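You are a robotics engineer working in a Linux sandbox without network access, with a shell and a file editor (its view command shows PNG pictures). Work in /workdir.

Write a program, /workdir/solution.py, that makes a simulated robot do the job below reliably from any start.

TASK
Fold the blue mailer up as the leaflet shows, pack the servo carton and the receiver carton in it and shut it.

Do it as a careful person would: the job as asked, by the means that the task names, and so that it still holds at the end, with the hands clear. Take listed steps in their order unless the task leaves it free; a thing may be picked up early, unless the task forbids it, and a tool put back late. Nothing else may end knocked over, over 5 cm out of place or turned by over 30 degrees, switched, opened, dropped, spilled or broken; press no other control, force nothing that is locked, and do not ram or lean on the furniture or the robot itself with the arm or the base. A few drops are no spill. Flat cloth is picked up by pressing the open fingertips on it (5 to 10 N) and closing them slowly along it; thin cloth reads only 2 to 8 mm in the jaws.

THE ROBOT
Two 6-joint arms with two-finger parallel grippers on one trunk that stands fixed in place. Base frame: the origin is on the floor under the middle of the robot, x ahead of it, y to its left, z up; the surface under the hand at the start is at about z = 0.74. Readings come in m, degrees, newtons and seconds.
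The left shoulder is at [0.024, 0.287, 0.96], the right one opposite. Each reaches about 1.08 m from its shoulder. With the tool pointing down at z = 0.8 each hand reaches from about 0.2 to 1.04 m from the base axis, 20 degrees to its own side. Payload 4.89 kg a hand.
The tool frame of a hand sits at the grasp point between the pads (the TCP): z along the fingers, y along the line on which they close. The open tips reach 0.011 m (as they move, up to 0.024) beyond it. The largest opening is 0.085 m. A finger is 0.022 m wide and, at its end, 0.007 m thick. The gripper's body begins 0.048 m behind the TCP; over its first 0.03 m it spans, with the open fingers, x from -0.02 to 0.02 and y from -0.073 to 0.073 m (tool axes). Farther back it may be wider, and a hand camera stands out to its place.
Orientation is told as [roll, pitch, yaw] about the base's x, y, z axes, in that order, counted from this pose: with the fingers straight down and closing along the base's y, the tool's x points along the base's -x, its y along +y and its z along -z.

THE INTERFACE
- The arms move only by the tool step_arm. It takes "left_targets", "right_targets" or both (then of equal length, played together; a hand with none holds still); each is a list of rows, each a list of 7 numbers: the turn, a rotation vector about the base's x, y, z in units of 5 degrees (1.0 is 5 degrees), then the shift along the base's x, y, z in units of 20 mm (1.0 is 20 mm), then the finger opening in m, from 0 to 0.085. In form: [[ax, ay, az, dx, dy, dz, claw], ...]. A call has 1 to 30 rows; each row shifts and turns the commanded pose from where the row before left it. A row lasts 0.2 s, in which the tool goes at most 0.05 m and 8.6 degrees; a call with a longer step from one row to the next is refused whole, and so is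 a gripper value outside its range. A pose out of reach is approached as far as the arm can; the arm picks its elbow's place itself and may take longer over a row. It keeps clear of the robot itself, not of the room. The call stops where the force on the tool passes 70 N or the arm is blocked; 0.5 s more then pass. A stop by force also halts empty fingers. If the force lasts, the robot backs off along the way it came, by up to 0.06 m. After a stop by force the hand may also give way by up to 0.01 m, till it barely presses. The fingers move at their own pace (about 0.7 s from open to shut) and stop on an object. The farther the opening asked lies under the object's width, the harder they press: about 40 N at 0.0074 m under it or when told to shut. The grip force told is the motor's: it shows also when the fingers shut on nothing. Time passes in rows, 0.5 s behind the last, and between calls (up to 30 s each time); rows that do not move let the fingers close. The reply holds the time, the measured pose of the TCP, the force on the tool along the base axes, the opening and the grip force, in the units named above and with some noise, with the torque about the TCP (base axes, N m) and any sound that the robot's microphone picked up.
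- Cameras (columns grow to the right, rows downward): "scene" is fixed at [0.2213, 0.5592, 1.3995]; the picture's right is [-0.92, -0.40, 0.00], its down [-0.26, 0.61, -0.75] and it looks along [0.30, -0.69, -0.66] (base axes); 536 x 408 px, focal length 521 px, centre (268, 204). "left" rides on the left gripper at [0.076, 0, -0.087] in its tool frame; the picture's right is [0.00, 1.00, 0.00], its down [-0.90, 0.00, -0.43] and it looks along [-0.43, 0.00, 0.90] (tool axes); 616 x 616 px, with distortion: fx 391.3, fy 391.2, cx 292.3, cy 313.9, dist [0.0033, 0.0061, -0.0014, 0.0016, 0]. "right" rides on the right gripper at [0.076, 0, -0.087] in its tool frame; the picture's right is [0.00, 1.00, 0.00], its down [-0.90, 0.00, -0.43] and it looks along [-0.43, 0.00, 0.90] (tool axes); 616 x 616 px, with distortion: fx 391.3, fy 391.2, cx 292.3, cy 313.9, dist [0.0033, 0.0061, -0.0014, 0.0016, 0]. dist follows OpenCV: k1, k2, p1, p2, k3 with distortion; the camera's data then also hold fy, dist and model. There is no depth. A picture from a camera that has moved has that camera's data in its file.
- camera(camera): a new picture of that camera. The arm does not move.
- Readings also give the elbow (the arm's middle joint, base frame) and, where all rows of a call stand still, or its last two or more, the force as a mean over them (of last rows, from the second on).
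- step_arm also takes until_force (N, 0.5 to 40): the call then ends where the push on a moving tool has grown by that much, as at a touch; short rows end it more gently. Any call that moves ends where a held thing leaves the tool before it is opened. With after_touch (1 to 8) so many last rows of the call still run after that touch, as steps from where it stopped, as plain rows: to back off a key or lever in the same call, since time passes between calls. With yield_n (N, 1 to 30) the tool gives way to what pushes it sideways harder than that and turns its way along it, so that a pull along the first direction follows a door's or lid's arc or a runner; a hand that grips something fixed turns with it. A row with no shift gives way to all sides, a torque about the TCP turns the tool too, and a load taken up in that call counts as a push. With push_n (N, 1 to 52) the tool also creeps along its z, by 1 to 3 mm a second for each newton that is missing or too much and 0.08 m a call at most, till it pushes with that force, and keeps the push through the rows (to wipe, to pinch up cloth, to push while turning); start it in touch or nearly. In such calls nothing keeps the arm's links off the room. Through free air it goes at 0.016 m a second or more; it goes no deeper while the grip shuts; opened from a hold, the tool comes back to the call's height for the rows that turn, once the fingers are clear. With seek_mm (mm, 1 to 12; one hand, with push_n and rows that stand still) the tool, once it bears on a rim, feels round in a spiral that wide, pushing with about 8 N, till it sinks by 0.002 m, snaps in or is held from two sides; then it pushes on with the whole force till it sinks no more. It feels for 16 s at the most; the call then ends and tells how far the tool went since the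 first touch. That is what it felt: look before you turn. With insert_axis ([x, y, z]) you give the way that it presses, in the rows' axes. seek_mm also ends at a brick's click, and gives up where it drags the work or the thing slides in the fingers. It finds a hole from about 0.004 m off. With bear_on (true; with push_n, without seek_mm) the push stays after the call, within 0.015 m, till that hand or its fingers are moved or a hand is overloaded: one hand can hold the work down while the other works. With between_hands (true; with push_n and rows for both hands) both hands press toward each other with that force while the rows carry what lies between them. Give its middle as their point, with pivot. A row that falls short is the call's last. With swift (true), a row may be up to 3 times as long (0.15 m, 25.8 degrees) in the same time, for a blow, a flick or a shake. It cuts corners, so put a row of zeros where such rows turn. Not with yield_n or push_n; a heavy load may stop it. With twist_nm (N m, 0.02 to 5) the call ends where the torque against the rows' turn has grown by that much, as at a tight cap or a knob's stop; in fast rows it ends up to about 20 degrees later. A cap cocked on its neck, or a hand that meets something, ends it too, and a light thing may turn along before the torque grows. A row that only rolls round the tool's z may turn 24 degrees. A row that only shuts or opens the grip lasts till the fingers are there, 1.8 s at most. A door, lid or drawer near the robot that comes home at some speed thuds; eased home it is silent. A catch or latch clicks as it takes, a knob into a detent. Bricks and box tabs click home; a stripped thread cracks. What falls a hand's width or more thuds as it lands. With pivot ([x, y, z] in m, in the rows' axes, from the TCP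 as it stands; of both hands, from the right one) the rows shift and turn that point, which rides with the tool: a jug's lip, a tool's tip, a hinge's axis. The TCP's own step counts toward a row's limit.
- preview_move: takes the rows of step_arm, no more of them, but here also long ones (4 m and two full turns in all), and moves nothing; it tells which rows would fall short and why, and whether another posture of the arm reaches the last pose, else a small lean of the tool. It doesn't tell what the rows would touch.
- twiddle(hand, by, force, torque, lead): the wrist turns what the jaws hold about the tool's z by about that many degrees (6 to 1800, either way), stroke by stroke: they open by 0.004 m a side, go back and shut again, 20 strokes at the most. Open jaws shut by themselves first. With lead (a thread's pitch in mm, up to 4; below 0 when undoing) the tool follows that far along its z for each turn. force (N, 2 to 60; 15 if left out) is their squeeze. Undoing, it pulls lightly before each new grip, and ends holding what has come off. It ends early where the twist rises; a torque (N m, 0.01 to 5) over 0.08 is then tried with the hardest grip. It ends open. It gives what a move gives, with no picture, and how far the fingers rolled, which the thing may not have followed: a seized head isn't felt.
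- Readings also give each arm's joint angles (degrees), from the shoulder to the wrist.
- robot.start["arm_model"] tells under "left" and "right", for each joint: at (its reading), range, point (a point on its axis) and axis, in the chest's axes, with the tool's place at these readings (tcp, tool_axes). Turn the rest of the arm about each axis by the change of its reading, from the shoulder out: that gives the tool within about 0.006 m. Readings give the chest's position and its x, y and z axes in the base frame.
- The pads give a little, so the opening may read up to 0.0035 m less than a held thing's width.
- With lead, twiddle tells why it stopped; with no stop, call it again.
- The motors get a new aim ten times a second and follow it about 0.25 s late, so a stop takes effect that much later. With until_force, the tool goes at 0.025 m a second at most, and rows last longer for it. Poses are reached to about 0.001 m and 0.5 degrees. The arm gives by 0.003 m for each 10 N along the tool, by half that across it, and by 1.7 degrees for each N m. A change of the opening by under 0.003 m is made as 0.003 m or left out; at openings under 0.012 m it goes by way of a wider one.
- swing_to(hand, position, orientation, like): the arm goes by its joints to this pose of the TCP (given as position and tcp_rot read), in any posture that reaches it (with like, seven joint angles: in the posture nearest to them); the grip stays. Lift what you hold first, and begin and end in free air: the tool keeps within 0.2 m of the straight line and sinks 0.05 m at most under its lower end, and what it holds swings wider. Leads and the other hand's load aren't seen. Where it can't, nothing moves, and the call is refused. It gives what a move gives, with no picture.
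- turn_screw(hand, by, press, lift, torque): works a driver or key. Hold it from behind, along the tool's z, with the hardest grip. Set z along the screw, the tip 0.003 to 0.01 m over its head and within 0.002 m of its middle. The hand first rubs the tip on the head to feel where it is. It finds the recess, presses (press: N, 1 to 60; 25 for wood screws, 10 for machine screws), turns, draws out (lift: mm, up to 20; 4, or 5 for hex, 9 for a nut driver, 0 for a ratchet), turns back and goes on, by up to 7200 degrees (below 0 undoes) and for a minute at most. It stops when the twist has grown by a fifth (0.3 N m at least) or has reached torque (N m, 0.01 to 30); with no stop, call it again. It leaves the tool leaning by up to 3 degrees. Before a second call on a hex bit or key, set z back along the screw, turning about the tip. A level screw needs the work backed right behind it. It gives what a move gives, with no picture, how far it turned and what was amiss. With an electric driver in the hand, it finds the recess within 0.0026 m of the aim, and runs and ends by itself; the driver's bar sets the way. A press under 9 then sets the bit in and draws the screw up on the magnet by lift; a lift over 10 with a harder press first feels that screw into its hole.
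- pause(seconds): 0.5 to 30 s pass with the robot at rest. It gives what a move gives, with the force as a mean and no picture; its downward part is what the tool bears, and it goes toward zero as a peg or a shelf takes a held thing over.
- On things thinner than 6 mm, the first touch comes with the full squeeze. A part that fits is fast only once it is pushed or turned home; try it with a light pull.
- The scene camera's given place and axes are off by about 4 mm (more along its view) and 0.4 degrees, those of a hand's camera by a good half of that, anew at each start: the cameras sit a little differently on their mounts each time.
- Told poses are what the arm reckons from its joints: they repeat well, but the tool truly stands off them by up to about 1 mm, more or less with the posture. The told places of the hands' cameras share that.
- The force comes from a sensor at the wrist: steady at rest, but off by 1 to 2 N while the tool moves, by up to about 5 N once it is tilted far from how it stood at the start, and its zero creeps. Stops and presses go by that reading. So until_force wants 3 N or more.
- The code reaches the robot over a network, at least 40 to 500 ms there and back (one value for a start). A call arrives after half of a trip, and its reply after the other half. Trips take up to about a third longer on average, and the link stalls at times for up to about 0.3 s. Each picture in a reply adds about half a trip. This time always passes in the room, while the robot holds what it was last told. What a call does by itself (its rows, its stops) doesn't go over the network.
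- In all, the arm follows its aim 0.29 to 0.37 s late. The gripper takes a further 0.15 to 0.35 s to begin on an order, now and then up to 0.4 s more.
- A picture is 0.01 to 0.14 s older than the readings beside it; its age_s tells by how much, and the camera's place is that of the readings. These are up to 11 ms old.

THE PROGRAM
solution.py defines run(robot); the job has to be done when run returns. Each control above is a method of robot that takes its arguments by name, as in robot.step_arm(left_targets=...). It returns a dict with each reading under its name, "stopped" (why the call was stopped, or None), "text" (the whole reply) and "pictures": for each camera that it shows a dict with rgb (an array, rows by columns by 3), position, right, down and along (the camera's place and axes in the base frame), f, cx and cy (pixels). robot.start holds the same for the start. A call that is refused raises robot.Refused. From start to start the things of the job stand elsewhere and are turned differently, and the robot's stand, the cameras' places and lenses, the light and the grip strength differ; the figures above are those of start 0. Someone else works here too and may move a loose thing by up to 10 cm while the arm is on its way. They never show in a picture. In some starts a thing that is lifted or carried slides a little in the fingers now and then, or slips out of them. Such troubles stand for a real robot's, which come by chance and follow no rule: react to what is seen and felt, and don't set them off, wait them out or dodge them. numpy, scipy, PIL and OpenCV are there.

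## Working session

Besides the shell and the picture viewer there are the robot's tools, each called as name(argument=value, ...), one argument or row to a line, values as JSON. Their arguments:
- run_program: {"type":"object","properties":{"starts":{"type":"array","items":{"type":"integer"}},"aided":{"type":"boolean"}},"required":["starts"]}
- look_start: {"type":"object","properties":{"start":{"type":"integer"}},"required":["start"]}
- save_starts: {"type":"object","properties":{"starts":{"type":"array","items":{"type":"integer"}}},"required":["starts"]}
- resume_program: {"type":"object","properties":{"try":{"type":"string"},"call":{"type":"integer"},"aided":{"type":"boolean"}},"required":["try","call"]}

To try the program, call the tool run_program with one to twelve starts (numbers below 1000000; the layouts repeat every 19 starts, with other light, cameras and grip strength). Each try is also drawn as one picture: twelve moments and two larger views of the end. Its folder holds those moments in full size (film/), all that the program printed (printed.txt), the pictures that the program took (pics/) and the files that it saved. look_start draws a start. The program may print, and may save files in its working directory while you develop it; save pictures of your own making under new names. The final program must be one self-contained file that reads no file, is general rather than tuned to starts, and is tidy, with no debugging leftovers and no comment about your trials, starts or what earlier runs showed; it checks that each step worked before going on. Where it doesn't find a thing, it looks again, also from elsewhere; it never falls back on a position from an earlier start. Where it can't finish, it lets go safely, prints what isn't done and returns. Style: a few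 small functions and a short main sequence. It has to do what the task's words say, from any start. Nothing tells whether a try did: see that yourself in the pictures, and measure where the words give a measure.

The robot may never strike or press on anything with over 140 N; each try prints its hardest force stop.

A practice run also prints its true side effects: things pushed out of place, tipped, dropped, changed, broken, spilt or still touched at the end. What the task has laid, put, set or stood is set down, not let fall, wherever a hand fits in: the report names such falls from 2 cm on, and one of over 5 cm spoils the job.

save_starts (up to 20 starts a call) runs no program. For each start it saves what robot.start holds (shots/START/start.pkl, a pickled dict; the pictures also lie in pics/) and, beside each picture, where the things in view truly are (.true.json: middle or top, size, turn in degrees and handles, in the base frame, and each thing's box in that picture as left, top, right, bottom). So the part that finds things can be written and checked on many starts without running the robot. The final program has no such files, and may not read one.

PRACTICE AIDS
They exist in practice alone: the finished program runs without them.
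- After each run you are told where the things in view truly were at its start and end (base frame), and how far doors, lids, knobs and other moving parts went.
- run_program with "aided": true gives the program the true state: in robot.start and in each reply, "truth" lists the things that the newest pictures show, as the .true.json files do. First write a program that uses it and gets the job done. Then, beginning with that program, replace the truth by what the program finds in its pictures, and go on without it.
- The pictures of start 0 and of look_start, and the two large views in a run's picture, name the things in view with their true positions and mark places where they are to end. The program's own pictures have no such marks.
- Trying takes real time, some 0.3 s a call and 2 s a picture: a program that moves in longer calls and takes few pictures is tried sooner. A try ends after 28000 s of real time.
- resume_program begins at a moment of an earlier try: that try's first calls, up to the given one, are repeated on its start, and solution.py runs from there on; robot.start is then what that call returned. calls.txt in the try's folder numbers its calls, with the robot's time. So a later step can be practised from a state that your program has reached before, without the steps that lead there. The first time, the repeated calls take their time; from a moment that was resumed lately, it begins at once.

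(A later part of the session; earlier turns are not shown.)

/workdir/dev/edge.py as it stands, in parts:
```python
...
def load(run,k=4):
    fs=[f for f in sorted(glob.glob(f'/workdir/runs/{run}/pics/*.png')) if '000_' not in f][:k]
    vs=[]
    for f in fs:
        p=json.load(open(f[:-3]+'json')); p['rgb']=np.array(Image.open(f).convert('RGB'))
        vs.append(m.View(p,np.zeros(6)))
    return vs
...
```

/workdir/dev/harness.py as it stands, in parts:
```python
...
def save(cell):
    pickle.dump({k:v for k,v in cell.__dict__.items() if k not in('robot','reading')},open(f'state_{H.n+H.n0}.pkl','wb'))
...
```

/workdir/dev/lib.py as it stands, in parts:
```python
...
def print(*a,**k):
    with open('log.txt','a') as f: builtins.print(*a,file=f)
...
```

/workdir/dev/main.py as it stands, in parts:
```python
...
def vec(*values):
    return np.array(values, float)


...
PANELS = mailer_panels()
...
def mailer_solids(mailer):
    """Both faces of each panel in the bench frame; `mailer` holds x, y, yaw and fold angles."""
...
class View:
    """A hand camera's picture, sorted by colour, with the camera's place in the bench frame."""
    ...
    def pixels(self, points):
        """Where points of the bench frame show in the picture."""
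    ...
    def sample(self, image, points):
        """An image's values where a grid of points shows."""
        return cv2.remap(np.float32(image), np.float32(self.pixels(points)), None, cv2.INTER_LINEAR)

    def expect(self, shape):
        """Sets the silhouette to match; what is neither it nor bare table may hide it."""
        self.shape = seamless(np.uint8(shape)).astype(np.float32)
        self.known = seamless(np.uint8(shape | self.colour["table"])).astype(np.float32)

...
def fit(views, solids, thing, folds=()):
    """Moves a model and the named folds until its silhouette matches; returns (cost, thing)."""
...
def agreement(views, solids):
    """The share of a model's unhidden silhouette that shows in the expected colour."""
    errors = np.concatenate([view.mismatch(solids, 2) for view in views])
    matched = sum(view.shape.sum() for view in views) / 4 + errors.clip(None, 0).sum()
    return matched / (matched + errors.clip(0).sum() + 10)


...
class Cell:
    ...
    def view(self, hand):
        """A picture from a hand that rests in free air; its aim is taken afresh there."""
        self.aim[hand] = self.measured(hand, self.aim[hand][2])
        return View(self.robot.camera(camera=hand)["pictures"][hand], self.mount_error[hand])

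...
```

View /workdir/dev/m1.png

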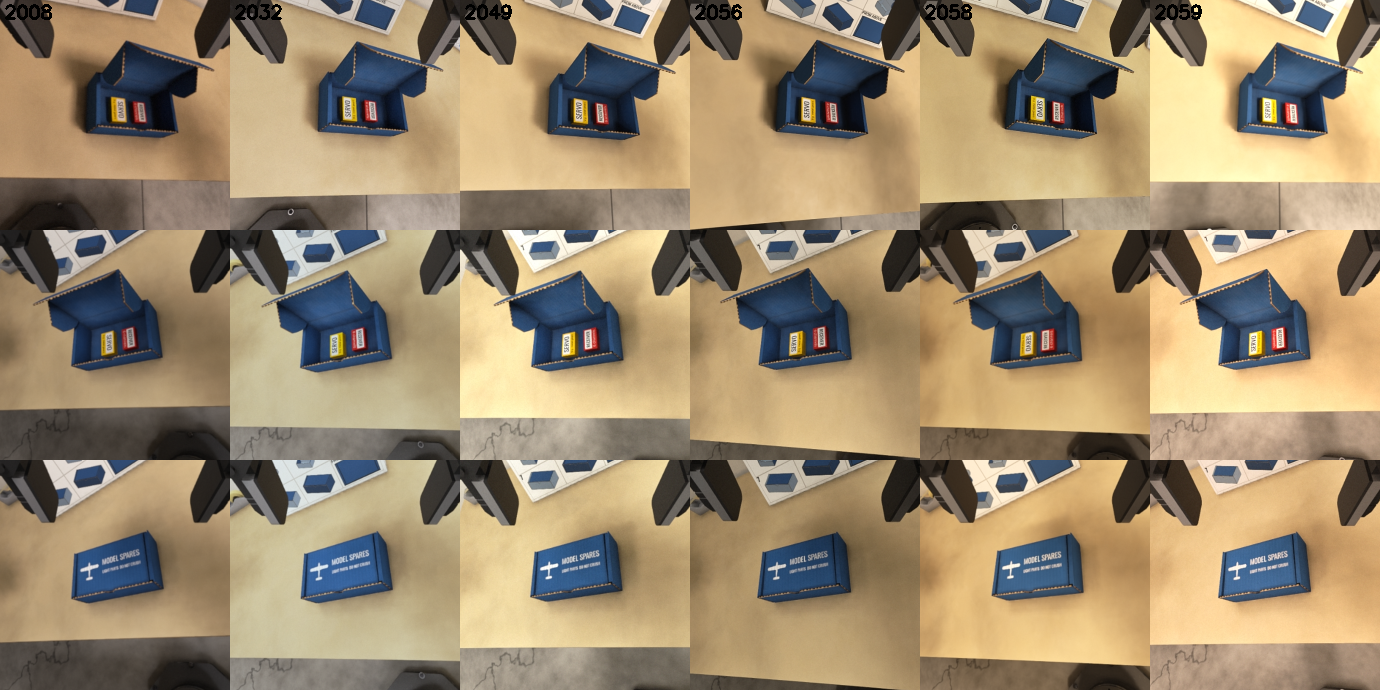

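run_program(
  starts=[57001,57002,57005,57008,57009,57010,57011,57012,57015,57017],
)

```text
start 57001: the program ran to its end; ended at 705 s after 275 calls; force stops 0; side effects: none; picture: runs/063_start57001/film.png
truly, at the start (base frame, m): blue mailer middle [0.58, -0.046, 0.741], turned -93.0 degrees; servo carton middle [0.626, 0.366, 0.749], turned -173.0 degrees; blue mailer inside top [0.584, -0.047, 0.743], turned -93.0 degrees; receiver carton middle [0.716, -0.246, 0.748], turned 23.0 degrees; blue mailer left inner wall middle [0.592, 0.152, 0.741], turned to 0.0 degrees (shut 90.0, open 0.0); blue mailer left wall top middle [0.59, 0.118, 0.741], turned to 0.0 degrees (shut 90.0, open 0.0); blue mailer left front ear middle [0.501, 0.078, 0.741], turned to -0.0 degrees (shut 90.0, open 0.0); blue mailer left outer wall middle [0.588, 0.083, 0.741], turned to -0.0 degrees (shut 90.0, open 0.0); blue mailer left back ear middle [0.674, 0.068, 0.741], turned to 0.0 degrees (shut 90.0, open 0.0); blue mailer right inner wall middle [0.569, -0.245, 0.741], turned to 0.0 degrees (shut 90.0, open 0.0); blue mailer front wall middle [0.493, -0.041, 0.741], turned to 0.0 degrees (shut 90.0, open 0.0); blue mailer right wall top middle [0.571, -0.211, 0.741], turned to 0.0 degrees (shut 90.0, open 0.0); blue mailer right outer wall middle [0.573, -0.176, 0.741], turned to -0.0 degrees (shut 90.0, open 0.0); blue mailer left lid wing middle [0.761, 0.053, 0.741], turned to 0.0 degrees (shut 90.0, open 0.0); blue mailer right back ear middle [0.66, -0.171, 0.741], turned to 0.0 degrees (shut 90.0, open 0.0); blue mailer back wall middle [0.668, -0.052, 0.741], turned to -0.0 degrees (shut 90.0, open 0.0)
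truly, at the end (base frame, m): blue mailer middle [0.567, 0.002, 0.741], turned -88.0 degrees; servo carton middle [0.629, 0.436, 0.749], turned -180.0 degrees; blue mailer inside top [0.571, 0.002, 0.743], turned -88.0 degrees; receiver carton middle [0.72, -0.41, 0.748], turned 0.0 degrees; blue mailer left lid wing middle [0.641, 0.116, 0.858], turned to 0.6 degrees (shut 90.0, open 0.0); blue mailer right lid wing middle [0.65, -0.105, 0.858], turned to 0.1 degrees (shut 90.0, open 0.0); blue mailer left inner wall middle [0.558, 0.201, 0.742], turned to -0.1 degrees (shut 90.0, open 0.0); blue mailer right inner wall middle [0.575, -0.197, 0.742], turned to -0.0 degrees (shut 90.0, open 0.0); blue mailer left wall top middle [0.56, 0.167, 0.742], turned to 0.9 degrees (shut 90.0, open 0.0); blue mailer right wall top middle [0.574, -0.162, 0.742], turned to -0.0 degrees (shut 90.0, open 0.0); blue mailer right front ear middle [0.503, -0.119, 0.77], turned to -21.3 degrees (shut 90.0, open 0.0); blue mailer left front ear middle [0.527, 0.095, 0.775], turned to 90.4 degrees (shut 90.0, open 0.0); blue mailer left back ear middle [0.601, 0.1, 0.776], turned to 87.5 degrees (shut 90.0, open 0.0); blue mailer left outer wall middle [0.561, 0.132, 0.742], turned to 0.0 degrees (shut 90.0, open 0.0); blue mailer right outer wall middle [0.572, -0.128, 0.742], turned to 0.1 degrees (shut 90.0, open 0.0); blue mailer right back ear middle [0.645, -0.112, 0.769], turned to -25.1 degrees (shut 90.0, open 0.0)
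truly, parts that move: blue mailer left inner wall turns from 90 (shut) to 0 (open) degrees: 0 at the start, -0.1 to 0 on the way, -0.1 at the end; blue mailer left wall top turns from 90 (shut) to 0 (open) degrees: 0 at the start, 0 to 1.6 on the way, 0.9 at the end; blue mailer left front ear turns from 90 (shut) to 0 (open) degrees: -0 at the start, -45.7 to 151.4 on the way, 90.4 at the end; blue mailer left outer wall turns from 90 (shut) to 0 (open) degrees: -0 at the start, -0.2 to 1.3 on the way, 0 at the end; blue mailer left back ear turns from 90 (shut) to 0 (open) degrees: 0 at the start, -53.4 to 149.5 on the way, 87.5 at the end; blue mailer right inner wall turns from 90 (shut) to 0 (open) degrees: 0 at the start, 0 to 0 on the way, -0 at the end; blue mailer front wall turns from 90 (shut) to 0 (open) degrees: 0 at the start, 0 to 153 on the way, 82.8 at the end; blue mailer right wall top turns from 90 (shut) to 0 (open) degrees: 0 at the start, 0 to 0 on the way, -0 at the end
Stopped: it does not look as it should. Not done: folding the ears in; locking the side walls; packing the cartons; folding the lid's flaps; shutting the lid.

start 57002: the program ran to its end; ended at 1017 s after 416 calls; force stops 0; side effects: none; picture: runs/063_start57002/film.png
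truly, at the start (base frame, m): blue mailer middle [0.606, -0.011, 0.741], turned -94.0 degrees; servo carton middle [0.788, 0.265, 0.749], turned -146.0 degrees; blue mailer inside top [0.61, -0.011, 0.743], turned -94.0 degrees; receiver carton middle [0.533, -0.283, 0.748], turned 89.0 degrees; blue mailer left inner wall middle [0.621, 0.188, 0.741], turned to 0.0 degrees (shut 90.0, open 0.0); blue mailer right inner wall middle [0.591, -0.209, 0.741], turned to 0.0 degrees (shut 90.0, open 0.0); blue mailer right wall top middle [0.594, -0.175, 0.741], turned to 0.0 degrees (shut 90.0, open 0.0); blue mailer left wall top middle [0.618, 0.154, 0.741], turned to 0.0 degrees (shut 90.0, open 0.0); blue mailer right outer wall middle [0.596, -0.141, 0.741], turned to -0.0 degrees (shut 90.0, open 0.0); blue mailer right front ear middle [0.511, -0.124, 0.741], turned to -0.0 degrees (shut 90.0, open 0.0); blue mailer left outer wall middle [0.615, 0.119, 0.741], turned to -0.0 degrees (shut 90.0, open 0.0); blue mailer left front ear middle [0.528, 0.115, 0.741], turned to -0.0 degrees (shut 90.0, open 0.0); blue mailer right back ear middle [0.683, -0.137, 0.741], turned to 0.0 degrees (shut 90.0, open 0.0); blue mailer left back ear middle [0.701, 0.102, 0.741], turned to 0.0 degrees (shut 90.0, open 0.0); blue mailer front wall middle [0.518, -0.004, 0.741], turned to 0.0 degrees (shut 90.0, open 0.0); blue mailer right lid wing middle [0.772, -0.134, 0.741], turned to 0.0 degrees (shut 90.0, open 0.0)
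truly, at the end (base frame, m): blue mailer middle [0.566, 0.001, 0.741], turned -88.0 degrees; blue mailer left wall top middle [0.563, 0.096, 0.805], turned to 90.1 degrees (shut 90.0, open 0.0); blue mailer right wall top middle [0.569, -0.094, 0.804], turned to 92.1 degrees (shut 90.0, open 0.0); blue mailer left outer wall middle [0.562, 0.099, 0.773], turned to 89.6 degrees (shut 90.0, open 0.0); blue mailer right outer wall middle [0.569, -0.098, 0.773], turned to 89.6 degrees (shut 90.0, open 0.0); blue mailer left lid wing middle [0.564, 0.087, 0.779], turned to 93.2 degrees (shut 90.0, open 0.0); blue mailer right lid wing middle [0.57, -0.085, 0.779], turned to 93.1 degrees (shut 90.0, open 0.0); blue mailer right inner wall middle [0.569, -0.09, 0.773], turned to 87.2 degrees (shut 90.0, open 0.0); blue mailer lid middle [0.566, 0.001, 0.802], turned to 91.2 degrees (shut 90.0, open 0.0); blue mailer front wall middle [0.509, -0.001, 0.773], turned to 89.2 degrees (shut 90.0, open 0.0); blue mailer tuck flap middle [0.512, -0.001, 0.772], turned to 88.4 degrees (shut 90.0, open 0.0); blue mailer back wall middle [0.622, 0.003, 0.773], turned to 91.2 degrees (shut 90.0, open 0.0)
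truly, parts that move: blue mailer left inner wall turns from 90 (shut) to 0 (open) degrees: 0 at the start, 0 to 109.1 on the way, 89.2 at the end; blue mailer right inner wall turns from 90 (shut) to 0 (open) degrees: 0 at the start, 0 to 107.3 on the way, 87.2 at the end; blue mailer right wall top turns from 90 (shut) to 0 (open) degrees: 0 at the start, 0 to 99.6 on the way, 92.1 at the end; blue mailer left wall top turns from 90 (shut) to 0 (open) degrees: 0 at the start, 0 to 94.1 on the way, 90.1 at the end; blue mailer right outer wall turns from 90 (shut) to 0 (open) degrees: -0 at the start, -0 to 90.4 on the way, 89.6 at the end; blue mailer right front ear turns from 90 (shut) to 0 (open) degrees: -0 at the start, -49.6 to 152 on the way, 89.5 at the end; blue mailer left outer wall turns from 90 (shut) to 0 (open) degrees: -0 at the start, -0.2 to 90.4 on the way, 89.6 at the end; blue mailer left front ear turns from 90 (shut) to 0 (open) degrees: -0 at the start, -49.6 to 153.8 on the way, 89.5 at the end
The mailer is folded, packed and shut.

start 57005: the program ran to its end; ended at 942 s after 432 calls; force stops 0; side effects: none; picture: runs/063_start57005/film.png
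truly, at the start (base frame, m): blue mailer middle [0.545, 0.032, 0.741], turned -60.0 degrees; servo carton middle [0.527, 0.381, 0.749], turned 146.0 degrees; blue mailer inside top [0.548, 0.034, 0.743], turned -60.0 degrees; receiver carton middle [0.594, -0.25, 0.748], turned 25.0 degrees; blue mailer left lid wing middle [0.64, 0.216, 0.741], turned to 0.0 degrees (shut 90.0, open 0.0); blue mailer left back ear middle [0.559, 0.179, 0.741], turned to 0.0 degrees (shut 90.0, open 0.0); blue mailer left inner wall middle [0.444, 0.204, 0.741], turned to 0.0 degrees (shut 90.0, open 0.0); blue mailer left wall top middle [0.461, 0.174, 0.741], turned to 0.0 degrees (shut 90.0, open 0.0); blue mailer right front ear middle [0.531, -0.115, 0.741], turned to -0.0 degrees (shut 90.0, open 0.0); blue mailer left outer wall middle [0.479, 0.144, 0.741], turned to -0.0 degrees (shut 90.0, open 0.0); blue mailer right wall top middle [0.628, -0.11, 0.741], turned to 0.0 degrees (shut 90.0, open 0.0); blue mailer tuck flap middle [0.767, 0.162, 0.741], turned to -0.0 degrees (shut 90.0, open 0.0); blue mailer right outer wall middle [0.611, -0.08, 0.741], turned to -0.0 degrees (shut 90.0, open 0.0); blue mailer lid middle [0.695, 0.121, 0.741], turned to -0.0 degrees (shut 90.0, open 0.0); blue mailer right inner wall middle [0.646, -0.14, 0.741], turned to 0.0 degrees (shut 90.0, open 0.0); blue mailer front wall middle [0.469, -0.012, 0.741], turned to 0.0 degrees (shut 90.0, open 0.0)
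truly, at the end (base frame, m): blue mailer left wall top middle [0.561, 0.091, 0.804], turned to 91.1 degrees (shut 90.0, open 0.0); blue mailer right wall top middle [0.561, -0.1, 0.804], turned to 91.7 degrees (shut 90.0, open 0.0); blue mailer left outer wall middle [0.561, 0.094, 0.773], turned to 89.6 degrees (shut 90.0, open 0.0); blue mailer right outer wall middle [0.561, -0.103, 0.773], turned to 89.6 degrees (shut 90.0, open 0.0); blue mailer left lid wing middle [0.562, 0.082, 0.779], turned to 92.1 degrees (shut 90.0, open 0.0); blue mailer left inner wall middle [0.561, 0.087, 0.773], turned to 88.3 degrees (shut 90.0, open 0.0); blue mailer right inner wall middle [0.561, -0.096, 0.773], turned to 87.7 degrees (shut 90.0, open 0.0); blue mailer right lid wing middle [0.562, -0.09, 0.779], turned to 94.0 degrees (shut 90.0, open 0.0); blue mailer lid middle [0.561, -0.004, 0.802], turned to 91.2 degrees (shut 90.0, open 0.0); blue mailer front wall middle [0.504, -0.005, 0.773], turned to 89.2 degrees (shut 90.0, open 0.0); blue mailer tuck flap middle [0.507, -0.004, 0.772], turned to 88.4 degrees (shut 90.0, open 0.0); blue mailer back wall middle [0.617, -0.004, 0.773], turned to 91.2 degrees (shut 90.0, open 0.0)
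truly, parts that move: blue mailer left lid wing turns from 90 (shut) to 0 (open) degrees: 0 at the start, 0 to 158 on the way, 92.1 at the end; blue mailer left back ear turns from 90 (shut) to 0 (open) degrees: 0 at the start, -51.4 to 150.1 on the way, 89.5 at the end; blue mailer left inner wall turns from 90 (shut) to 0 (open) degrees: 0 at the start, 0 to 109.3 on the way, 88.3 at the end; blue mailer left wall top turns from 90 (shut) to 0 (open) degrees: 0 at the start, 0 to 94.8 on the way, 91.1 at the end; blue mailer right front ear turns from 90 (shut) to 0 (open) degrees: -0 at the start, -44 to 151.3 on the way, 89.5 at the end; blue mailer left outer wall turns from 90 (shut) to 0 (open) degrees: -0 at the start, -0.2 to 90.5 on the way, 89.6 at the end; blue mailer right wall top turns from 90 (shut) to 0 (open) degrees: 0 at the start, 0 to 99.4 on the way, 91.7 at the end; blue mailer tuck flap turns from 90 (shut) to 0 (open) degrees: -0 at the start, -0 to 114.4 on the way, 88.4 at the end
The mailer is folded, packed and shut.

start 57008: the program ran to its end; ended at 1066 s after 430 calls; force stops 0; side effects: none; picture: runs/063_start57008/film.png
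truly, at the start (base frame, m): blue mailer middle [0.493, -0.086, 0.741], turned -86.0 degrees; servo carton middle [0.538, 0.316, 0.749], turned -128.0 degrees; blue mailer inside top [0.497, -0.086, 0.743], turned -86.0 degrees; receiver carton middle [0.676, -0.319, 0.748], turned 12.0 degrees; blue mailer left lid wing middle [0.66, 0.036, 0.741], turned to 0.0 degrees (shut 90.0, open 0.0); blue mailer left back ear middle [0.571, 0.04, 0.741], turned to 0.0 degrees (shut 90.0, open 0.0); blue mailer left inner wall middle [0.479, 0.113, 0.741], turned to 0.0 degrees (shut 90.0, open 0.0); blue mailer left wall top middle [0.482, 0.079, 0.741], turned to 0.0 degrees (shut 90.0, open 0.0); blue mailer left outer wall middle [0.484, 0.044, 0.741], turned to -0.0 degrees (shut 90.0, open 0.0); blue mailer right inner wall middle [0.507, -0.284, 0.741], turned to 0.0 degrees (shut 90.0, open 0.0); blue mailer lid middle [0.667, -0.074, 0.741], turned to -0.0 degrees (shut 90.0, open 0.0); blue mailer tuck flap middle [0.75, -0.068, 0.741], turned to -0.0 degrees (shut 90.0, open 0.0); blue mailer right back ear middle [0.588, -0.199, 0.741], turned to 0.0 degrees (shut 90.0, open 0.0); blue mailer right wall top middle [0.505, -0.25, 0.741], turned to 0.0 degrees (shut 90.0, open 0.0); blue mailer right lid wing middle [0.675, -0.184, 0.741], turned to 0.0 degrees (shut 90.0, open 0.0); blue mailer back wall middle [0.581, -0.08, 0.741], turned to -0.0 degrees (shut 90.0, open 0.0)
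truly, at the end (base frame, m): blue mailer middle [0.543, 0.001, 0.741], turned -88.0 degrees; blue mailer left wall top middle [0.539, 0.097, 0.804], turned to 90.5 degrees (shut 90.0, open 0.0); blue mailer right wall top middle [0.547, -0.094, 0.804], turned to 92.3 degrees (shut 90.0, open 0.0); blue mailer left outer wall middle [0.539, 0.1, 0.773], turned to 89.6 degrees (shut 90.0, open 0.0); blue mailer right outer wall middle [0.547, -0.097, 0.773], turned to 89.6 degrees (shut 90.0, open 0.0); blue mailer left lid wing middle [0.54, 0.087, 0.779], turned to 93.5 degrees (shut 90.0, open 0.0); blue mailer right lid wing middle [0.547, -0.084, 0.779], turned to 93.0 degrees (shut 90.0, open 0.0); blue mailer right inner wall middle [0.546, -0.09, 0.773], turned to 87.1 degrees (shut 90.0, open 0.0); blue mailer lid middle [0.543, 0.001, 0.802], turned to 91.2 degrees (shut 90.0, open 0.0); blue mailer front wall middle [0.486, -0.001, 0.773], turned to 89.2 degrees (shut 90.0, open 0.0); blue mailer tuck flap middle [0.489, -0.001, 0.772], turned to 88.4 degrees (shut 90.0, open 0.0); blue mailer back wall middle [0.599, 0.004, 0.773], turned to 91.2 degrees (shut 90.0, open 0.0); leaflet middle [0.923, -0.154, 0.873], turned -88.0 degrees
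truly, parts that move: blue mailer left lid wing turns from 90 (shut) to 0 (open) degrees: 0 at the start, 0 to 159.7 on the way, 93.5 at the end; blue mailer left back ear turns from 90 (shut) to 0 (open) degrees: 0 at the start, -56.8 to 148.4 on the way, 89.5 at the end; blue mailer left inner wall turns from 90 (shut) to 0 (open) degrees: 0 at the start, 0 to 108.9 on the way, 88.8 at the end; blue mailer left wall top turns from 90 (shut) to 0 (open) degrees: 0 at the start, 0 to 94.2 on the way, 90.5 at the end; blue mailer left outer wall turns from 90 (shut) to 0 (open) degrees: -0 at the start, -0.2 to 90.4 on the way, 89.6 at the end; blue mailer right inner wall turns from 90 (shut) to 0 (open) degrees: 0 at the start, 0 to 109.6 on the way, 87.1 at the end; blue mailer lid turns from 90 (shut) to 0 (open) degrees: -0 at the start, -5.4 to 91.2 on the way, 91.2 at the end; blue mailer tuck flap turns from 90 (shut) to 0 (open) degrees: -0 at the start, -0 to 114.8 on the way, 88.4 at the end
The mailer is folded, packed and shut.

start 57009: the program ran to its end; ended at 961 s after 441 calls; force stops 0; side effects: none; picture: runs/063_start57009/film.png
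truly, at the start (base frame, m): blue mailer middle [0.613, 0.124, 0.741], turned -49.0 degrees; servo carton middle [0.524, 0.417, 0.749], turned 2.0 degrees; blue mailer inside top [0.616, 0.127, 0.743], turned -49.0 degrees; receiver carton middle [0.776, -0.216, 0.748], turned 6.0 degrees; blue mailer left back ear middle [0.6, 0.272, 0.741], turned to 0.0 degrees (shut 90.0, open 0.0); blue mailer left inner wall middle [0.483, 0.275, 0.741], turned to 0.0 degrees (shut 90.0, open 0.0); blue mailer left wall top middle [0.505, 0.249, 0.741], turned to 0.0 degrees (shut 90.0, open 0.0); blue mailer left outer wall middle [0.528, 0.223, 0.741], turned to -0.0 degrees (shut 90.0, open 0.0); blue mailer left lid wing middle [0.674, 0.322, 0.741], turned to 0.0 degrees (shut 90.0, open 0.0); blue mailer right front ear middle [0.625, -0.023, 0.741], turned to -0.0 degrees (shut 90.0, open 0.0); blue mailer front wall middle [0.546, 0.067, 0.741], turned to 0.0 degrees (shut 90.0, open 0.0); blue mailer left front ear middle [0.469, 0.159, 0.741], turned to -0.0 degrees (shut 90.0, open 0.0); blue mailer back wall middle [0.68, 0.182, 0.741], turned to -0.0 degrees (shut 90.0, open 0.0); blue mailer right outer wall middle [0.698, 0.026, 0.741], turned to -0.0 degrees (shut 90.0, open 0.0); blue mailer right wall top middle [0.72, -0.001, 0.741], turned to 0.0 degrees (shut 90.0, open 0.0); blue mailer lid middle [0.745, 0.238, 0.741], turned to -0.0 degrees (shut 90.0, open 0.0)
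truly, at the end (base frame, m): blue mailer middle [0.561, 0.0, 0.741], turned -89.0 degrees; blue mailer right wall top middle [0.563, -0.095, 0.804], turned to 92.1 degrees (shut 90.0, open 0.0); blue mailer left wall top middle [0.559, 0.095, 0.804], turned to 91.0 degrees (shut 90.0, open 0.0); blue mailer right outer wall middle [0.564, -0.098, 0.773], turned to 89.6 degrees (shut 90.0, open 0.0); blue mailer left outer wall middle [0.559, 0.099, 0.773], turned to 89.6 degrees (shut 90.0, open 0.0); blue mailer right inner wall middle [0.563, -0.091, 0.773], turned to 87.3 degrees (shut 90.0, open 0.0); blue mailer right lid wing middle [0.564, -0.085, 0.779], turned to 93.2 degrees (shut 90.0, open 0.0); blue mailer left inner wall middle [0.559, 0.092, 0.773], turned to 88.3 degrees (shut 90.0, open 0.0); blue mailer left lid wing middle [0.56, 0.086, 0.779], turned to 93.7 degrees (shut 90.0, open 0.0); blue mailer lid middle [0.562, 0.0, 0.802], turned to 91.2 degrees (shut 90.0, open 0.0); blue mailer front wall middle [0.504, -0.001, 0.773], turned to 89.2 degrees (shut 90.0, open 0.0); blue mailer tuck flap middle [0.507, -0.001, 0.772], turned to 88.4 degrees (shut 90.0, open 0.0); blue mailer back wall middle [0.617, 0.002, 0.773], turned to 91.2 degrees (shut 90.0, open 0.0)
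truly, parts that move: blue mailer left back ear turns from 90 (shut) to 0 (open) degrees: 0 at the start, -53.4 to 148.6 on the way, 89.5 at the end; blue mailer left inner wall turns from 90 (shut) to 0 (open) degrees: 0 at the start, 0 to 108.7 on the way, 88.3 at the end; blue mailer left wall top turns from 90 (shut) to 0 (open) degrees: 0 at the start, 0 to 94.5 on the way, 91 at the end; blue mailer left outer wall turns from 90 (shut) to 0 (open) degrees: -0 at the start, -0.2 to 90.4 on the way, 89.6 at the end; blue mailer left lid wing turns from 90 (shut) to 0 (open) degrees: 0 at the start, 0 to 160.4 on the way, 93.7 at the end; blue mailer right front ear turns from 90 (shut) to 0 (open) degrees: -0 at the start, -48.1 to 149.8 on the way, 89.5 at the end; blue mailer front wall turns from 90 (shut) to 0 (open) degrees: 0 at the start, 0 to 153.7 on the way, 89.2 at the end; blue mailer left front ear turns from 90 (shut) to 0 (open) degrees: -0 at the start, -48.1 to 148.8 on the way, 89.5 at the end
The mailer is folded, packed and shut.

start 57010: the program ran to its end; ended at 1041 s after 420 calls; force stops 0; side effects: none; picture: runs/063_start57010/film.png
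truly, at the start (base frame, m): blue mailer middle [0.589, -0.011, 0.741], turned -63.0 degrees; servo carton middle [0.633, 0.248, 0.749], turned -27.0 degrees; blue mailer inside top [0.592, -0.01, 0.743], turned -63.0 degrees; receiver carton middle [0.526, -0.328, 0.748], turned -69.0 degrees; blue mailer right inner wall middle [0.68, -0.189, 0.741], turned to 0.0 degrees (shut 90.0, open 0.0); blue mailer right wall top middle [0.664, -0.158, 0.741], turned to 0.0 degrees (shut 90.0, open 0.0); blue mailer right front ear middle [0.566, -0.158, 0.741], turned to -0.0 degrees (shut 90.0, open 0.0); blue mailer right outer wall middle [0.648, -0.127, 0.741], turned to -0.0 degrees (shut 90.0, open 0.0); blue mailer left inner wall middle [0.498, 0.166, 0.741], turned to 0.0 degrees (shut 90.0, open 0.0); blue mailer left wall top middle [0.513, 0.135, 0.741], turned to 0.0 degrees (shut 90.0, open 0.0); blue mailer left outer wall middle [0.529, 0.104, 0.741], turned to -0.0 degrees (shut 90.0, open 0.0); blue mailer left back ear middle [0.611, 0.135, 0.741], turned to 0.0 degrees (shut 90.0, open 0.0); blue mailer right back ear middle [0.721, -0.078, 0.741], turned to 0.0 degrees (shut 90.0, open 0.0); blue mailer left front ear middle [0.457, 0.056, 0.741], turned to -0.0 degrees (shut 90.0, open 0.0); blue mailer left lid wing middle [0.694, 0.167, 0.741], turned to 0.0 degrees (shut 90.0, open 0.0); blue mailer back wall middle [0.667, 0.029, 0.741], turned to -0.0 degrees (shut 90.0, open 0.0)
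truly, at the end (base frame, m): blue mailer middle [0.567, 0.003, 0.741], turned -89.0 degrees; blue mailer left wall top middle [0.566, 0.098, 0.805], turned to 90.4 degrees (shut 90.0, open 0.0); blue mailer right wall top middle [0.569, -0.092, 0.804], turned to 92.1 degrees (shut 90.0, open 0.0); blue mailer left outer wall middle [0.566, 0.101, 0.773], turned to 89.6 degrees (shut 90.0, open 0.0); blue mailer right outer wall middle [0.569, -0.096, 0.773], turned to 89.6 degrees (shut 90.0, open 0.0); blue mailer left lid wing middle [0.567, 0.088, 0.779], turned to 94.1 degrees (shut 90.0, open 0.0); blue mailer right inner wall middle [0.569, -0.089, 0.773], turned to 87.2 degrees (shut 90.0, open 0.0); blue mailer right lid wing middle [0.57, -0.083, 0.779], turned to 93.5 degrees (shut 90.0, open 0.0); blue mailer lid middle [0.568, 0.003, 0.802], turned to 91.2 degrees (shut 90.0, open 0.0); blue mailer front wall middle [0.51, 0.002, 0.773], turned to 89.2 degrees (shut 90.0, open 0.0); blue mailer tuck flap middle [0.513, 0.002, 0.772], turned to 88.4 degrees (shut 90.0, open 0.0); blue mailer back wall middle [0.623, 0.004, 0.773], turned to 91.2 degrees (shut 90.0, open 0.0)
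truly, parts that move: blue mailer right inner wall turns from 90 (shut) to 0 (open) degrees: 0 at the start, 0 to 109.2 on the way, 87.2 at the end; blue mailer right wall top turns from 90 (shut) to 0 (open) degrees: 0 at the start, 0 to 99.6 on the way, 92.1 at the end; blue mailer right front ear turns from 90 (shut) to 0 (open) degrees: -0 at the start, -55.2 to 151.9 on the way, 89.5 at the end; blue mailer right outer wall turns from 90 (shut) to 0 (open) degrees: -0 at the start, -0 to 90.4 on the way, 89.6 at the end; blue mailer left inner wall turns from 90 (shut) to 0 (open) degrees: 0 at the start, 0 to 109 on the way, 88.9 at the end; blue mailer left wall top turns from 90 (shut) to 0 (open) degrees: 0 at the start, 0 to 94.1 on the way, 90.4 at the end; blue mailer left outer wall turns from 90 (shut) to 0 (open) degrees: -0 at the start, -0.2 to 90.5 on the way, 89.6 at the end; blue mailer left back ear turns from 90 (shut) to 0 (open) degrees: 0 at the start, -52.7 to 151.9 on the way, 89.5 at the end
The mailer is folded, packed and shut.

start 57011: the program ran to its end; ended at 1051 s after 421 calls; force stops 0; side effects: none; picture: runs/063_start57011/film.png
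truly, at the start (base frame, m): blue mailer middle [0.501, 0.037, 0.741], turned -55.0 degrees; servo carton middle [0.466, 0.36, 0.749], turned -110.0 degrees; blue mailer inside top [0.505, 0.039, 0.743], turned -55.0 degrees; receiver carton middle [0.73, -0.174, 0.748], turned -84.0 degrees; blue mailer left lid wing middle [0.581, 0.228, 0.741], turned to 0.0 degrees (shut 90.0, open 0.0); blue mailer tuck flap middle [0.712, 0.185, 0.741], turned to -0.0 degrees (shut 90.0, open 0.0); blue mailer right front ear middle [0.5, -0.111, 0.741], turned to -0.0 degrees (shut 90.0, open 0.0); blue mailer right wall top middle [0.596, -0.098, 0.741], turned to 0.0 degrees (shut 90.0, open 0.0); blue mailer right inner wall middle [0.616, -0.126, 0.741], turned to 0.0 degrees (shut 90.0, open 0.0); blue mailer right outer wall middle [0.576, -0.069, 0.741], turned to -0.0 degrees (shut 90.0, open 0.0); blue mailer left back ear middle [0.503, 0.185, 0.741], turned to 0.0 degrees (shut 90.0, open 0.0); blue mailer lid middle [0.644, 0.137, 0.741], turned to -0.0 degrees (shut 90.0, open 0.0); blue mailer right back ear middle [0.641, -0.011, 0.741], turned to 0.0 degrees (shut 90.0, open 0.0); blue mailer front wall middle [0.43, -0.014, 0.741], turned to 0.0 degrees (shut 90.0, open 0.0); blue mailer back wall middle [0.573, 0.088, 0.741], turned to -0.0 degrees (shut 90.0, open 0.0); blue mailer left wall top middle [0.406, 0.171, 0.741], turned to 0.0 degrees (shut 90.0, open 0.0)
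truly, at the end (base frame, m): blue mailer middle [0.567, 0.008, 0.741], turned -87.0 degrees; blue mailer right wall top middle [0.572, -0.087, 0.804], turned to 92.2 degrees (shut 90.0, open 0.0); blue mailer left wall top middle [0.562, 0.104, 0.804], turned to 90.6 degrees (shut 90.0, open 0.0); blue mailer right outer wall middle [0.572, -0.09, 0.773], turned to 89.6 degrees (shut 90.0, open 0.0); blue mailer left outer wall middle [0.561, 0.107, 0.773], turned to 89.6 degrees (shut 90.0, open 0.0); blue mailer right lid wing middle [0.572, -0.077, 0.779], turned to 93.1 degrees (shut 90.0, open 0.0); blue mailer right inner wall middle [0.571, -0.083, 0.773], turned to 87.2 degrees (shut 90.0, open 0.0); blue mailer left lid wing middle [0.563, 0.094, 0.779], turned to 92.7 degrees (shut 90.0, open 0.0); blue mailer lid middle [0.567, 0.009, 0.802], turned to 91.2 degrees (shut 90.0, open 0.0); blue mailer front wall middle [0.51, 0.006, 0.773], turned to 89.2 degrees (shut 90.0, open 0.0); blue mailer tuck flap middle [0.513, 0.006, 0.772], turned to 88.4 degrees (shut 90.0, open 0.0); blue mailer back wall middle [0.622, 0.011, 0.773], turned to 91.2 degrees (shut 90.0, open 0.0)
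truly, parts that move: blue mailer left lid wing turns from 90 (shut) to 0 (open) degrees: 0 at the start, 0 to 159.2 on the way, 92.7 at the end; blue mailer tuck flap turns from 90 (shut) to 0 (open) degrees: -0 at the start, -0.1 to 114.6 on the way, 88.4 at the end; blue mailer right front ear turns from 90 (shut) to 0 (open) degrees: -0 at the start, -46.3 to 151 on the way, 89.5 at the end; blue mailer right wall top turns from 90 (shut) to 0 (open) degrees: 0 at the start, 0 to 99.5 on the way, 92.2 at the end; blue mailer right inner wall turns from 90 (shut) to 0 (open) degrees: 0 at the start, -0.1 to 108.7 on the way, 87.2 at the end; blue mailer right outer wall turns from 90 (shut) to 0 (open) degrees: -0 at the start, -0 to 90.4 on the way, 89.6 at the end; blue mailer left back ear turns from 90 (shut) to 0 (open) degrees: 0 at the start, -56.8 to 147.2 on the way, 89.5 at the end; blue mailer lid turns from 90 (shut) to 0 (open) degrees: -0 at the start, -5.5 to 91.2 on the way, 91.2 at the end
The mailer is folded, packed and shut.

start 57012: the program ran to its end; ended at 915 s after 420 calls; force stops 0; side effects: none; picture: runs/063_start57012/film.png
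truly, at the start (base frame, m): blue mailer middle [0.438, -0.044, 0.741], turned -65.0 degrees; servo carton middle [0.627, 0.241, 0.749], turned -18.0 degrees; blue mailer inside top [0.442, -0.042, 0.743], turned -65.0 degrees; receiver carton middle [0.425, -0.39, 0.748], turned -144.0 degrees; blue mailer right inner wall middle [0.521, -0.225, 0.741], turned to 0.0 degrees (shut 90.0, open 0.0); blue mailer left lid wing middle [0.551, 0.13, 0.741], turned to 0.0 degrees (shut 90.0, open 0.0); blue mailer right wall top middle [0.507, -0.193, 0.741], turned to 0.0 degrees (shut 90.0, open 0.0); blue mailer tuck flap middle [0.671, 0.064, 0.741], turned to -0.0 degrees (shut 90.0, open 0.0); blue mailer right outer wall middle [0.492, -0.162, 0.741], turned to -0.0 degrees (shut 90.0, open 0.0); blue mailer left back ear middle [0.466, 0.102, 0.741], turned to 0.0 degrees (shut 90.0, open 0.0); blue mailer lid middle [0.596, 0.029, 0.741], turned to -0.0 degrees (shut 90.0, open 0.0); blue mailer right back ear middle [0.567, -0.116, 0.741], turned to 0.0 degrees (shut 90.0, open 0.0); blue mailer right front ear middle [0.409, -0.189, 0.741], turned to -0.0 degrees (shut 90.0, open 0.0); blue mailer back wall middle [0.518, -0.007, 0.741], turned to -0.0 degrees (shut 90.0, open 0.0); blue mailer left wall top middle [0.369, 0.106, 0.741], turned to 0.0 degrees (shut 90.0, open 0.0); blue mailer right lid wing middle [0.643, -0.071, 0.741], turned to 0.0 degrees (shut 90.0, open 0.0)
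truly, at the end (base frame, m): blue mailer middle [0.505, 0.004, 0.741], turned -88.0 degrees; blue mailer right wall top middle [0.509, -0.091, 0.804], turned to 91.9 degrees (shut 90.0, open 0.0); blue mailer left wall top middle [0.502, 0.099, 0.805], turned to 90.4 degrees (shut 90.0, open 0.0); blue mailer right outer wall middle [0.509, -0.095, 0.773], turned to 89.6 degrees (shut 90.0, open 0.0); blue mailer left outer wall middle [0.502, 0.102, 0.773], turned to 89.6 degrees (shut 90.0, open 0.0); blue mailer right inner wall middle [0.509, -0.087, 0.773], turned to 87.4 degrees (shut 90.0, open 0.0); blue mailer right lid wing middle [0.509, -0.082, 0.779], turned to 93.7 degrees (shut 90.0, open 0.0); blue mailer left lid wing middle [0.503, 0.089, 0.779], turned to 94.4 degrees (shut 90.0, open 0.0); blue mailer lid middle [0.506, 0.004, 0.802], turned to 91.2 degrees (shut 90.0, open 0.0); blue mailer front wall middle [0.448, 0.002, 0.773], turned to 89.2 degrees (shut 90.0, open 0.0); blue mailer tuck flap middle [0.451, 0.002, 0.772], turned to 88.4 degrees (shut 90.0, open 0.0); blue mailer back wall middle [0.561, 0.006, 0.773], turned to 91.2 degrees (shut 90.0, open 0.0)
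truly, parts that move: blue mailer right inner wall turns from 90 (shut) to 0 (open) degrees: 0 at the start, 0 to 108.8 on the way, 87.4 at the end; blue mailer left lid wing turns from 90 (shut) to 0 (open) degrees: 0 at the start, 0 to 162.2 on the way, 94.4 at the end; blue mailer right wall top turns from 90 (shut) to 0 (open) degrees: 0 at the start, 0 to 99.5 on the way, 91.9 at the end; blue mailer tuck flap turns from 90 (shut) to 0 (open) degrees: -0 at the start, -0 to 115.1 on the way, 88.4 at the end; blue mailer right outer wall turns from 90 (shut) to 0 (open) degrees: -0 at the start, -0 to 90.4 on the way, 89.6 at the end; blue mailer left back ear turns from 90 (shut) to 0 (open) degrees: 0 at the start, -54.5 to 147.8 on the way, 89.5 at the end; blue mailer lid turns from 90 (shut) to 0 (open) degrees: -0 at the start, -5.6 to 91.2 on the way, 91.2 at the end; blue mailer right back ear turns from 90 (shut) to 0 (open) degrees: 0 at the start, -54.5 to 148.4 on the way, 89.5 at the end
The mailer is folded, packed and shut.

start 57015: the program ran to its end; ended at 1070 s after 421 calls; force stops 0; side effects: none; picture: runs/063_start57015/film.png
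truly, at the start (base frame, m): blue mailer middle [0.599, 0.085, 0.741], turned -99.0 degrees; servo carton middle [0.52, 0.4, 0.749], turned -22.0 degrees; blue mailer inside top [0.603, 0.085, 0.743], turned -99.0 degrees; receiver carton middle [0.682, -0.234, 0.748], turned 157.0 degrees; blue mailer left inner wall middle [0.63, 0.282, 0.741], turned to 0.0 degrees (shut 90.0, open 0.0); blue mailer right inner wall middle [0.567, -0.111, 0.741], turned to 0.0 degrees (shut 90.0, open 0.0); blue mailer right back ear middle [0.665, -0.047, 0.741], turned to 0.0 degrees (shut 90.0, open 0.0); blue mailer right wall top middle [0.572, -0.077, 0.741], turned to 0.0 degrees (shut 90.0, open 0.0); blue mailer left wall top middle [0.625, 0.248, 0.741], turned to 0.0 degrees (shut 90.0, open 0.0); blue mailer right outer wall middle [0.578, -0.043, 0.741], turned to -0.0 degrees (shut 90.0, open 0.0); blue mailer left outer wall middle [0.619, 0.214, 0.741], turned to -0.0 degrees (shut 90.0, open 0.0); blue mailer right lid wing middle [0.754, -0.051, 0.741], turned to 0.0 degrees (shut 90.0, open 0.0); blue mailer left front ear middle [0.532, 0.218, 0.741], turned to -0.0 degrees (shut 90.0, open 0.0); blue mailer left back ear middle [0.703, 0.19, 0.741], turned to 0.0 degrees (shut 90.0, open 0.0); blue mailer right front ear middle [0.494, -0.019, 0.741], turned to -0.0 degrees (shut 90.0, open 0.0); blue mailer back wall middle [0.686, 0.071, 0.741], turned to -0.0 degrees (shut 90.0, open 0.0)
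truly, at the end (base frame, m): blue mailer middle [0.567, 0.003, 0.741], turned -89.0 degrees; blue mailer left wall top middle [0.566, 0.098, 0.805], turned to 90.3 degrees (shut 90.0, open 0.0); blue mailer right wall top middle [0.569, -0.092, 0.804], turned to 91.9 degrees (shut 90.0, open 0.0); blue mailer left outer wall middle [0.565, 0.102, 0.773], turned to 89.6 degrees (shut 90.0, open 0.0); blue mailer right outer wall middle [0.569, -0.095, 0.773], turned to 89.6 degrees (shut 90.0, open 0.0); blue mailer left inner wall middle [0.566, 0.095, 0.773], turned to 89.1 degrees (shut 90.0, open 0.0); blue mailer left lid wing middle [0.567, 0.089, 0.779], turned to 94.1 degrees (shut 90.0, open 0.0); blue mailer right inner wall middle [0.569, -0.088, 0.773], turned to 87.4 degrees (shut 90.0, open 0.0); blue mailer right lid wing middle [0.57, -0.082, 0.779], turned to 93.5 degrees (shut 90.0, open 0.0); blue mailer lid middle [0.568, 0.003, 0.802], turned to 91.2 degrees (shut 90.0, open 0.0); blue mailer front wall middle [0.51, 0.002, 0.773], turned to 89.2 degrees (shut 90.0, open 0.0); blue mailer tuck flap middle [0.513, 0.002, 0.772], turned to 88.4 degrees (shut 90.0, open 0.0); blue mailer back wall middle [0.623, 0.004, 0.773], turned to 91.2 degrees (shut 90.0, open 0.0)
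truly, parts that move: blue mailer left inner wall turns from 90 (shut) to 0 (open) degrees: 0 at the start, 0 to 109.1 on the way, 89.1 at the end; blue mailer right inner wall turns from 90 (shut) to 0 (open) degrees: 0 at the start, 0 to 107.7 on the way, 87.4 at the end; blue mailer right back ear turns from 90 (shut) to 0 (open) degrees: 0 at the start, -53.5 to 149.6 on the way, 89.5 at the end; blue mailer right wall top turns from 90 (shut) to 0 (open) degrees: 0 at the start, 0 to 99.6 on the way, 91.9 at the end; blue mailer left wall top turns from 90 (shut) to 0 (open) degrees: 0 at the start, 0 to 96 on the way, 90.3 at the end; blue mailer right outer wall turns from 90 (shut) to 0 (open) degrees: -0 at the start, -0 to 90.4 on the way, 89.6 at the end; blue mailer left outer wall turns from 90 (shut) to 0 (open) degrees: -0 at the start, -0.2 to 90.4 on the way, 89.6 at the end; blue mailer right lid wing turns from 90 (shut) to 0 (open) degrees: 0 at the start, 0 to 159.3 on the way, 93.5 at the end
The mailer is folded, packed and shut.

start 57017: the program ran to its end; ended at 914 s after 413 calls; force stops 0; side effects: none; picture: runs/063_start57017/film.png
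truly, at the start (base frame, m): blue mailer middle [0.542, 0.005, 0.741], turned -51.0 degrees; servo carton middle [0.46, 0.267, 0.749], turned -76.0 degrees; blue mailer inside top [0.545, 0.007, 0.743], turned -51.0 degrees; receiver carton middle [0.516, -0.231, 0.748], turned 35.0 degrees; blue mailer right inner wall middle [0.667, -0.15, 0.741], turned to 0.0 degrees (shut 90.0, open 0.0); blue mailer right wall top middle [0.645, -0.123, 0.741], turned to 0.0 degrees (shut 90.0, open 0.0); blue mailer right front ear middle [0.55, -0.143, 0.741], turned to -0.0 degrees (shut 90.0, open 0.0); blue mailer right outer wall middle [0.623, -0.096, 0.741], turned to -0.0 degrees (shut 90.0, open 0.0); blue mailer right back ear middle [0.684, -0.034, 0.741], turned to 0.0 degrees (shut 90.0, open 0.0); blue mailer left back ear middle [0.533, 0.153, 0.741], turned to 0.0 degrees (shut 90.0, open 0.0); blue mailer left lid wing middle [0.608, 0.201, 0.741], turned to 0.0 degrees (shut 90.0, open 0.0); blue mailer left wall top middle [0.438, 0.133, 0.741], turned to 0.0 degrees (shut 90.0, open 0.0); blue mailer left inner wall middle [0.416, 0.159, 0.741], turned to 0.0 degrees (shut 90.0, open 0.0); blue mailer left outer wall middle [0.46, 0.106, 0.741], turned to -0.0 degrees (shut 90.0, open 0.0); blue mailer front wall middle [0.473, -0.05, 0.741], turned to 0.0 degrees (shut 90.0, open 0.0); blue mailer back wall middle [0.61, 0.06, 0.741], turned to -0.0 degrees (shut 90.0, open 0.0)
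truly, at the end (base frame, m): blue mailer middle [0.48, 0.006, 0.741], turned -88.0 degrees; blue mailer left wall top middle [0.477, 0.101, 0.805], turned to 90.3 degrees (shut 90.0, open 0.0); blue mailer right wall top middle [0.484, -0.09, 0.804], turned to 91.9 degrees (shut 90.0, open 0.0); blue mailer left outer wall middle [0.477, 0.104, 0.773], turned to 89.6 degrees (shut 90.0, open 0.0); blue mailer right outer wall middle [0.484, -0.093, 0.773], turned to 89.6 degrees (shut 90.0, open 0.0); blue mailer left lid wing middle [0.478, 0.091, 0.779], turned to 92.8 degrees (shut 90.0, open 0.0); blue mailer right inner wall middle [0.484, -0.086, 0.773], turned to 87.5 degrees (shut 90.0, open 0.0); blue mailer right lid wing middle [0.484, -0.08, 0.779], turned to 94.4 degrees (shut 90.0, open 0.0); blue mailer lid middle [0.481, 0.006, 0.802], turned to 91.2 degrees (shut 90.0, open 0.0); blue mailer front wall middle [0.423, 0.004, 0.773], turned to 89.2 degrees (shut 90.0, open 0.0); blue mailer tuck flap middle [0.427, 0.004, 0.772], turned to 88.4 degrees (shut 90.0, open 0.0); blue mailer back wall middle [0.536, 0.008, 0.773], turned to 91.2 degrees (shut 90.0, open 0.0)
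truly, parts that move: blue mailer right inner wall turns from 90 (shut) to 0 (open) degrees: 0 at the start, -0.2 to 110 on the way, 87.5 at the end; blue mailer right wall top turns from 90 (shut) to 0 (open) degrees: 0 at the start, -0.1 to 99.6 on the way, 91.9 at the end; blue mailer right front ear turns from 90 (shut) to 0 (open) degrees: -0 at the start, -51.3 to 153.4 on the way, 89.5 at the end; blue mailer right outer wall turns from 90 (shut) to 0 (open) degrees: -0 at the start, -0 to 90.4 on the way, 89.6 at the end; blue mailer right back ear turns from 90 (shut) to 0 (open) degrees: 0 at the start, -56.5 to 149.1 on the way, 89.5 at the end; blue mailer left back ear turns from 90 (shut) to 0 (open) degrees: 0 at the start, -56.5 to 148.7 on the way, 89.5 at the end; blue mailer left lid wing turns from 90 (shut) to 0 (open) degrees: 0 at the start, 0 to 159 on the way, 92.8 at the end; blue mailer left wall top turns from 90 (shut) to 0 (open) degrees: 0 at the start, 0 to 94 on the way, 90.3 at the end
The mailer is folded, packed and shut.
```

```bash
cd /workdir/dev; ls ../runs/063_start57001/pics/*.png | sed 's/.*\///' | tr '\n' ' '; cat > ear1.py <<'E'
from edge import *
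import main as M
from main import *
d='/workdir/runs/063_start57001/pics/'
fs=sorted(glob.glob(d+'*.png'))
def V(f):
    p=json.load(open(f[:-3]+'json')); p['rgb']=np.array(Image.open(f).convert('RGB')); v=View(p,np.zeros(6)); v.expect(v.colour['blue']); return v
views=[V(f) for f in fs[-2:]]
m={'x':-2,'y':567,'yaw':2,'front':83,'back':90,'left front ear':90,'left back ear':88,'right front ear':-21,'right back ear':-25}
c,m=fit(views,mailer_solids,m,['front','back']); print(m,agreement(views,mailer_solids(m)))
for ear in ('left front ear','left back ear'):
    out=[]
    for angle in range(70,110,2):
        outer, inner = mailer_solids({**m, ear: angle})[list(PANELS).index(ear)]
        corners = (outer + inner) / 2
        edge = np.vstack([np.linspace(corners[2], corners[3], 12), np.linspace(corners[3], corners[4], 12)[:6]])
        lines = np.array([edge + k * (inner[0] - outer[0]) for k in (-1.7, 0, 1.7)])
        w = np.array([view.sample(view.warmth, lines).mean(1) for view in views])
        out.append((angle,*(w[:, 1] - w[:, ::2].max(1)).round(2).tolist()))
    print(ear,out)
ims=[]
for v in views:
    c=v.pixels(vec(-95,567,50)); z=4; A=np.array([[-z,0,350+z*c[0]],[0,-z,350+z*c[1]]])
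    ims.append(cv2.warpAffine(v.picture['rgb'],A,(700,700),flags=cv2.INTER_CUBIC))
Image.fromarray(np.hstack(ims)).save('m1.png')
E
python ear1.py
```

```text
000_left.png 000_right.png 000_scene.png 002_left.png 003_right.png 006_left.png 007_right.png 011_left.png 014_left.png 017_left.png 021_right.png 024_right.png 027_right.png 031_left.png 033_left.png 046_left.png 048_left.png 052_right.png 055_right.png 068_right.png 070_right.png 075_left.png 076_right.png 087_right.png 117_left.png 118_right.png 128_right.png 155_left.png 176_left.png 177_right.png 185_right.png 199_left.png 200_right.png 208_right.png 220_left.png 221_right.png 230_left.png 245_left.png 246_right.png 255_left.png 271_left.png 272_right.png 280_left.png 296_left.png 297_right.png 305_left.png 321_left.png 322_right.png {'x': np.float64(-1.8130388432615194), 'y': np.float64(566.8793021726256), 'yaw': np.float64(2.299055219656905), 'front': np.float64(80.4794923193613), 'back': np.float64(78.42111258601533), 'left front ear': 90, 'left back ear': 88, 'right front ear': -21, 'right back ear': -25} 0.98193103
left front ear [(70, -0.009999999776482582, -0.07999999821186066), (72, -0.029999999329447746, -0.11999999731779099), (74, -0.07999999821186066, -0.1899999976158142), (76, -0.18000000715255737, -0.25999999046325684), (78, -0.3199999928474426, -0.33000001311302185), (80, -0.4699999988079071, -0.36000001430511475), (82, -0.6399999856948853, -0.3199999928474426), (84, -0.8199999928474426, -0.18000000715255737), (86, -0.8199999928474426, 0.05999999865889549), (88, -0.4699999988079071, 0.3199999928474426), (90, 0.20999999344348907, 0.46000000834465027), (92, 0.8299999833106995, 0.33000001311302185), (94, 0.9599999785423279, 0.10000000149011612), (96, 0.6100000143051147, -0.15000000596046448), (98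, 0.029999999329447746, -0.3100000023841858), (100, -0.38999998569488525, -0.3700000047683716), (102, -0.550000011920929, -0.36000001430511475), (104, -0.5099999904632568, -0.3199999928474426), (106, -0.4300000071525574, -0.27000001072883606), (108, -0.36000001430511475, -0.2199999988079071)]
left back ear [(70, -0.550000011920929, -0.07999999821186066), (72, -0.7699999809265137, -0.07999999821186066), (74, -0.8600000143051147, -0.07999999821186066), (76, -0.8199999928474426, -0.05999999865889549), (78, -0.6899999976158142, -0.03999999910593033), (80, -0.7099999785423279, -0.009999999776482582), (82, -0.8700000047683716, 0.03999999910593033), (84, -0.7699999809265137, 0.05000000074505806), (86, -0.28999999165534973, -0.029999999329447746), (88, 0.4399999976158142, -0.23000000417232513), (90, 0.8899999856948853, -0.5), (92, 0.800000011920929, -0.699999988079071), (94, 0.3499999940395355, -0.75), (96, -0.14000000059604645, -0.6800000071525574), (98, -0.4300000071525574, -0.550000011920929), (100, -0.5199999809265137, -0.4399999976158142), (102, -0.49000000953674316, -0.3499999940395355), (104, -0.4399999976158142, -0.28999999165534973), (106, -0.36000001430511475, -0.23000000417232513), (108, -0.30000001192092896, -0.1899999976158142)]
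```

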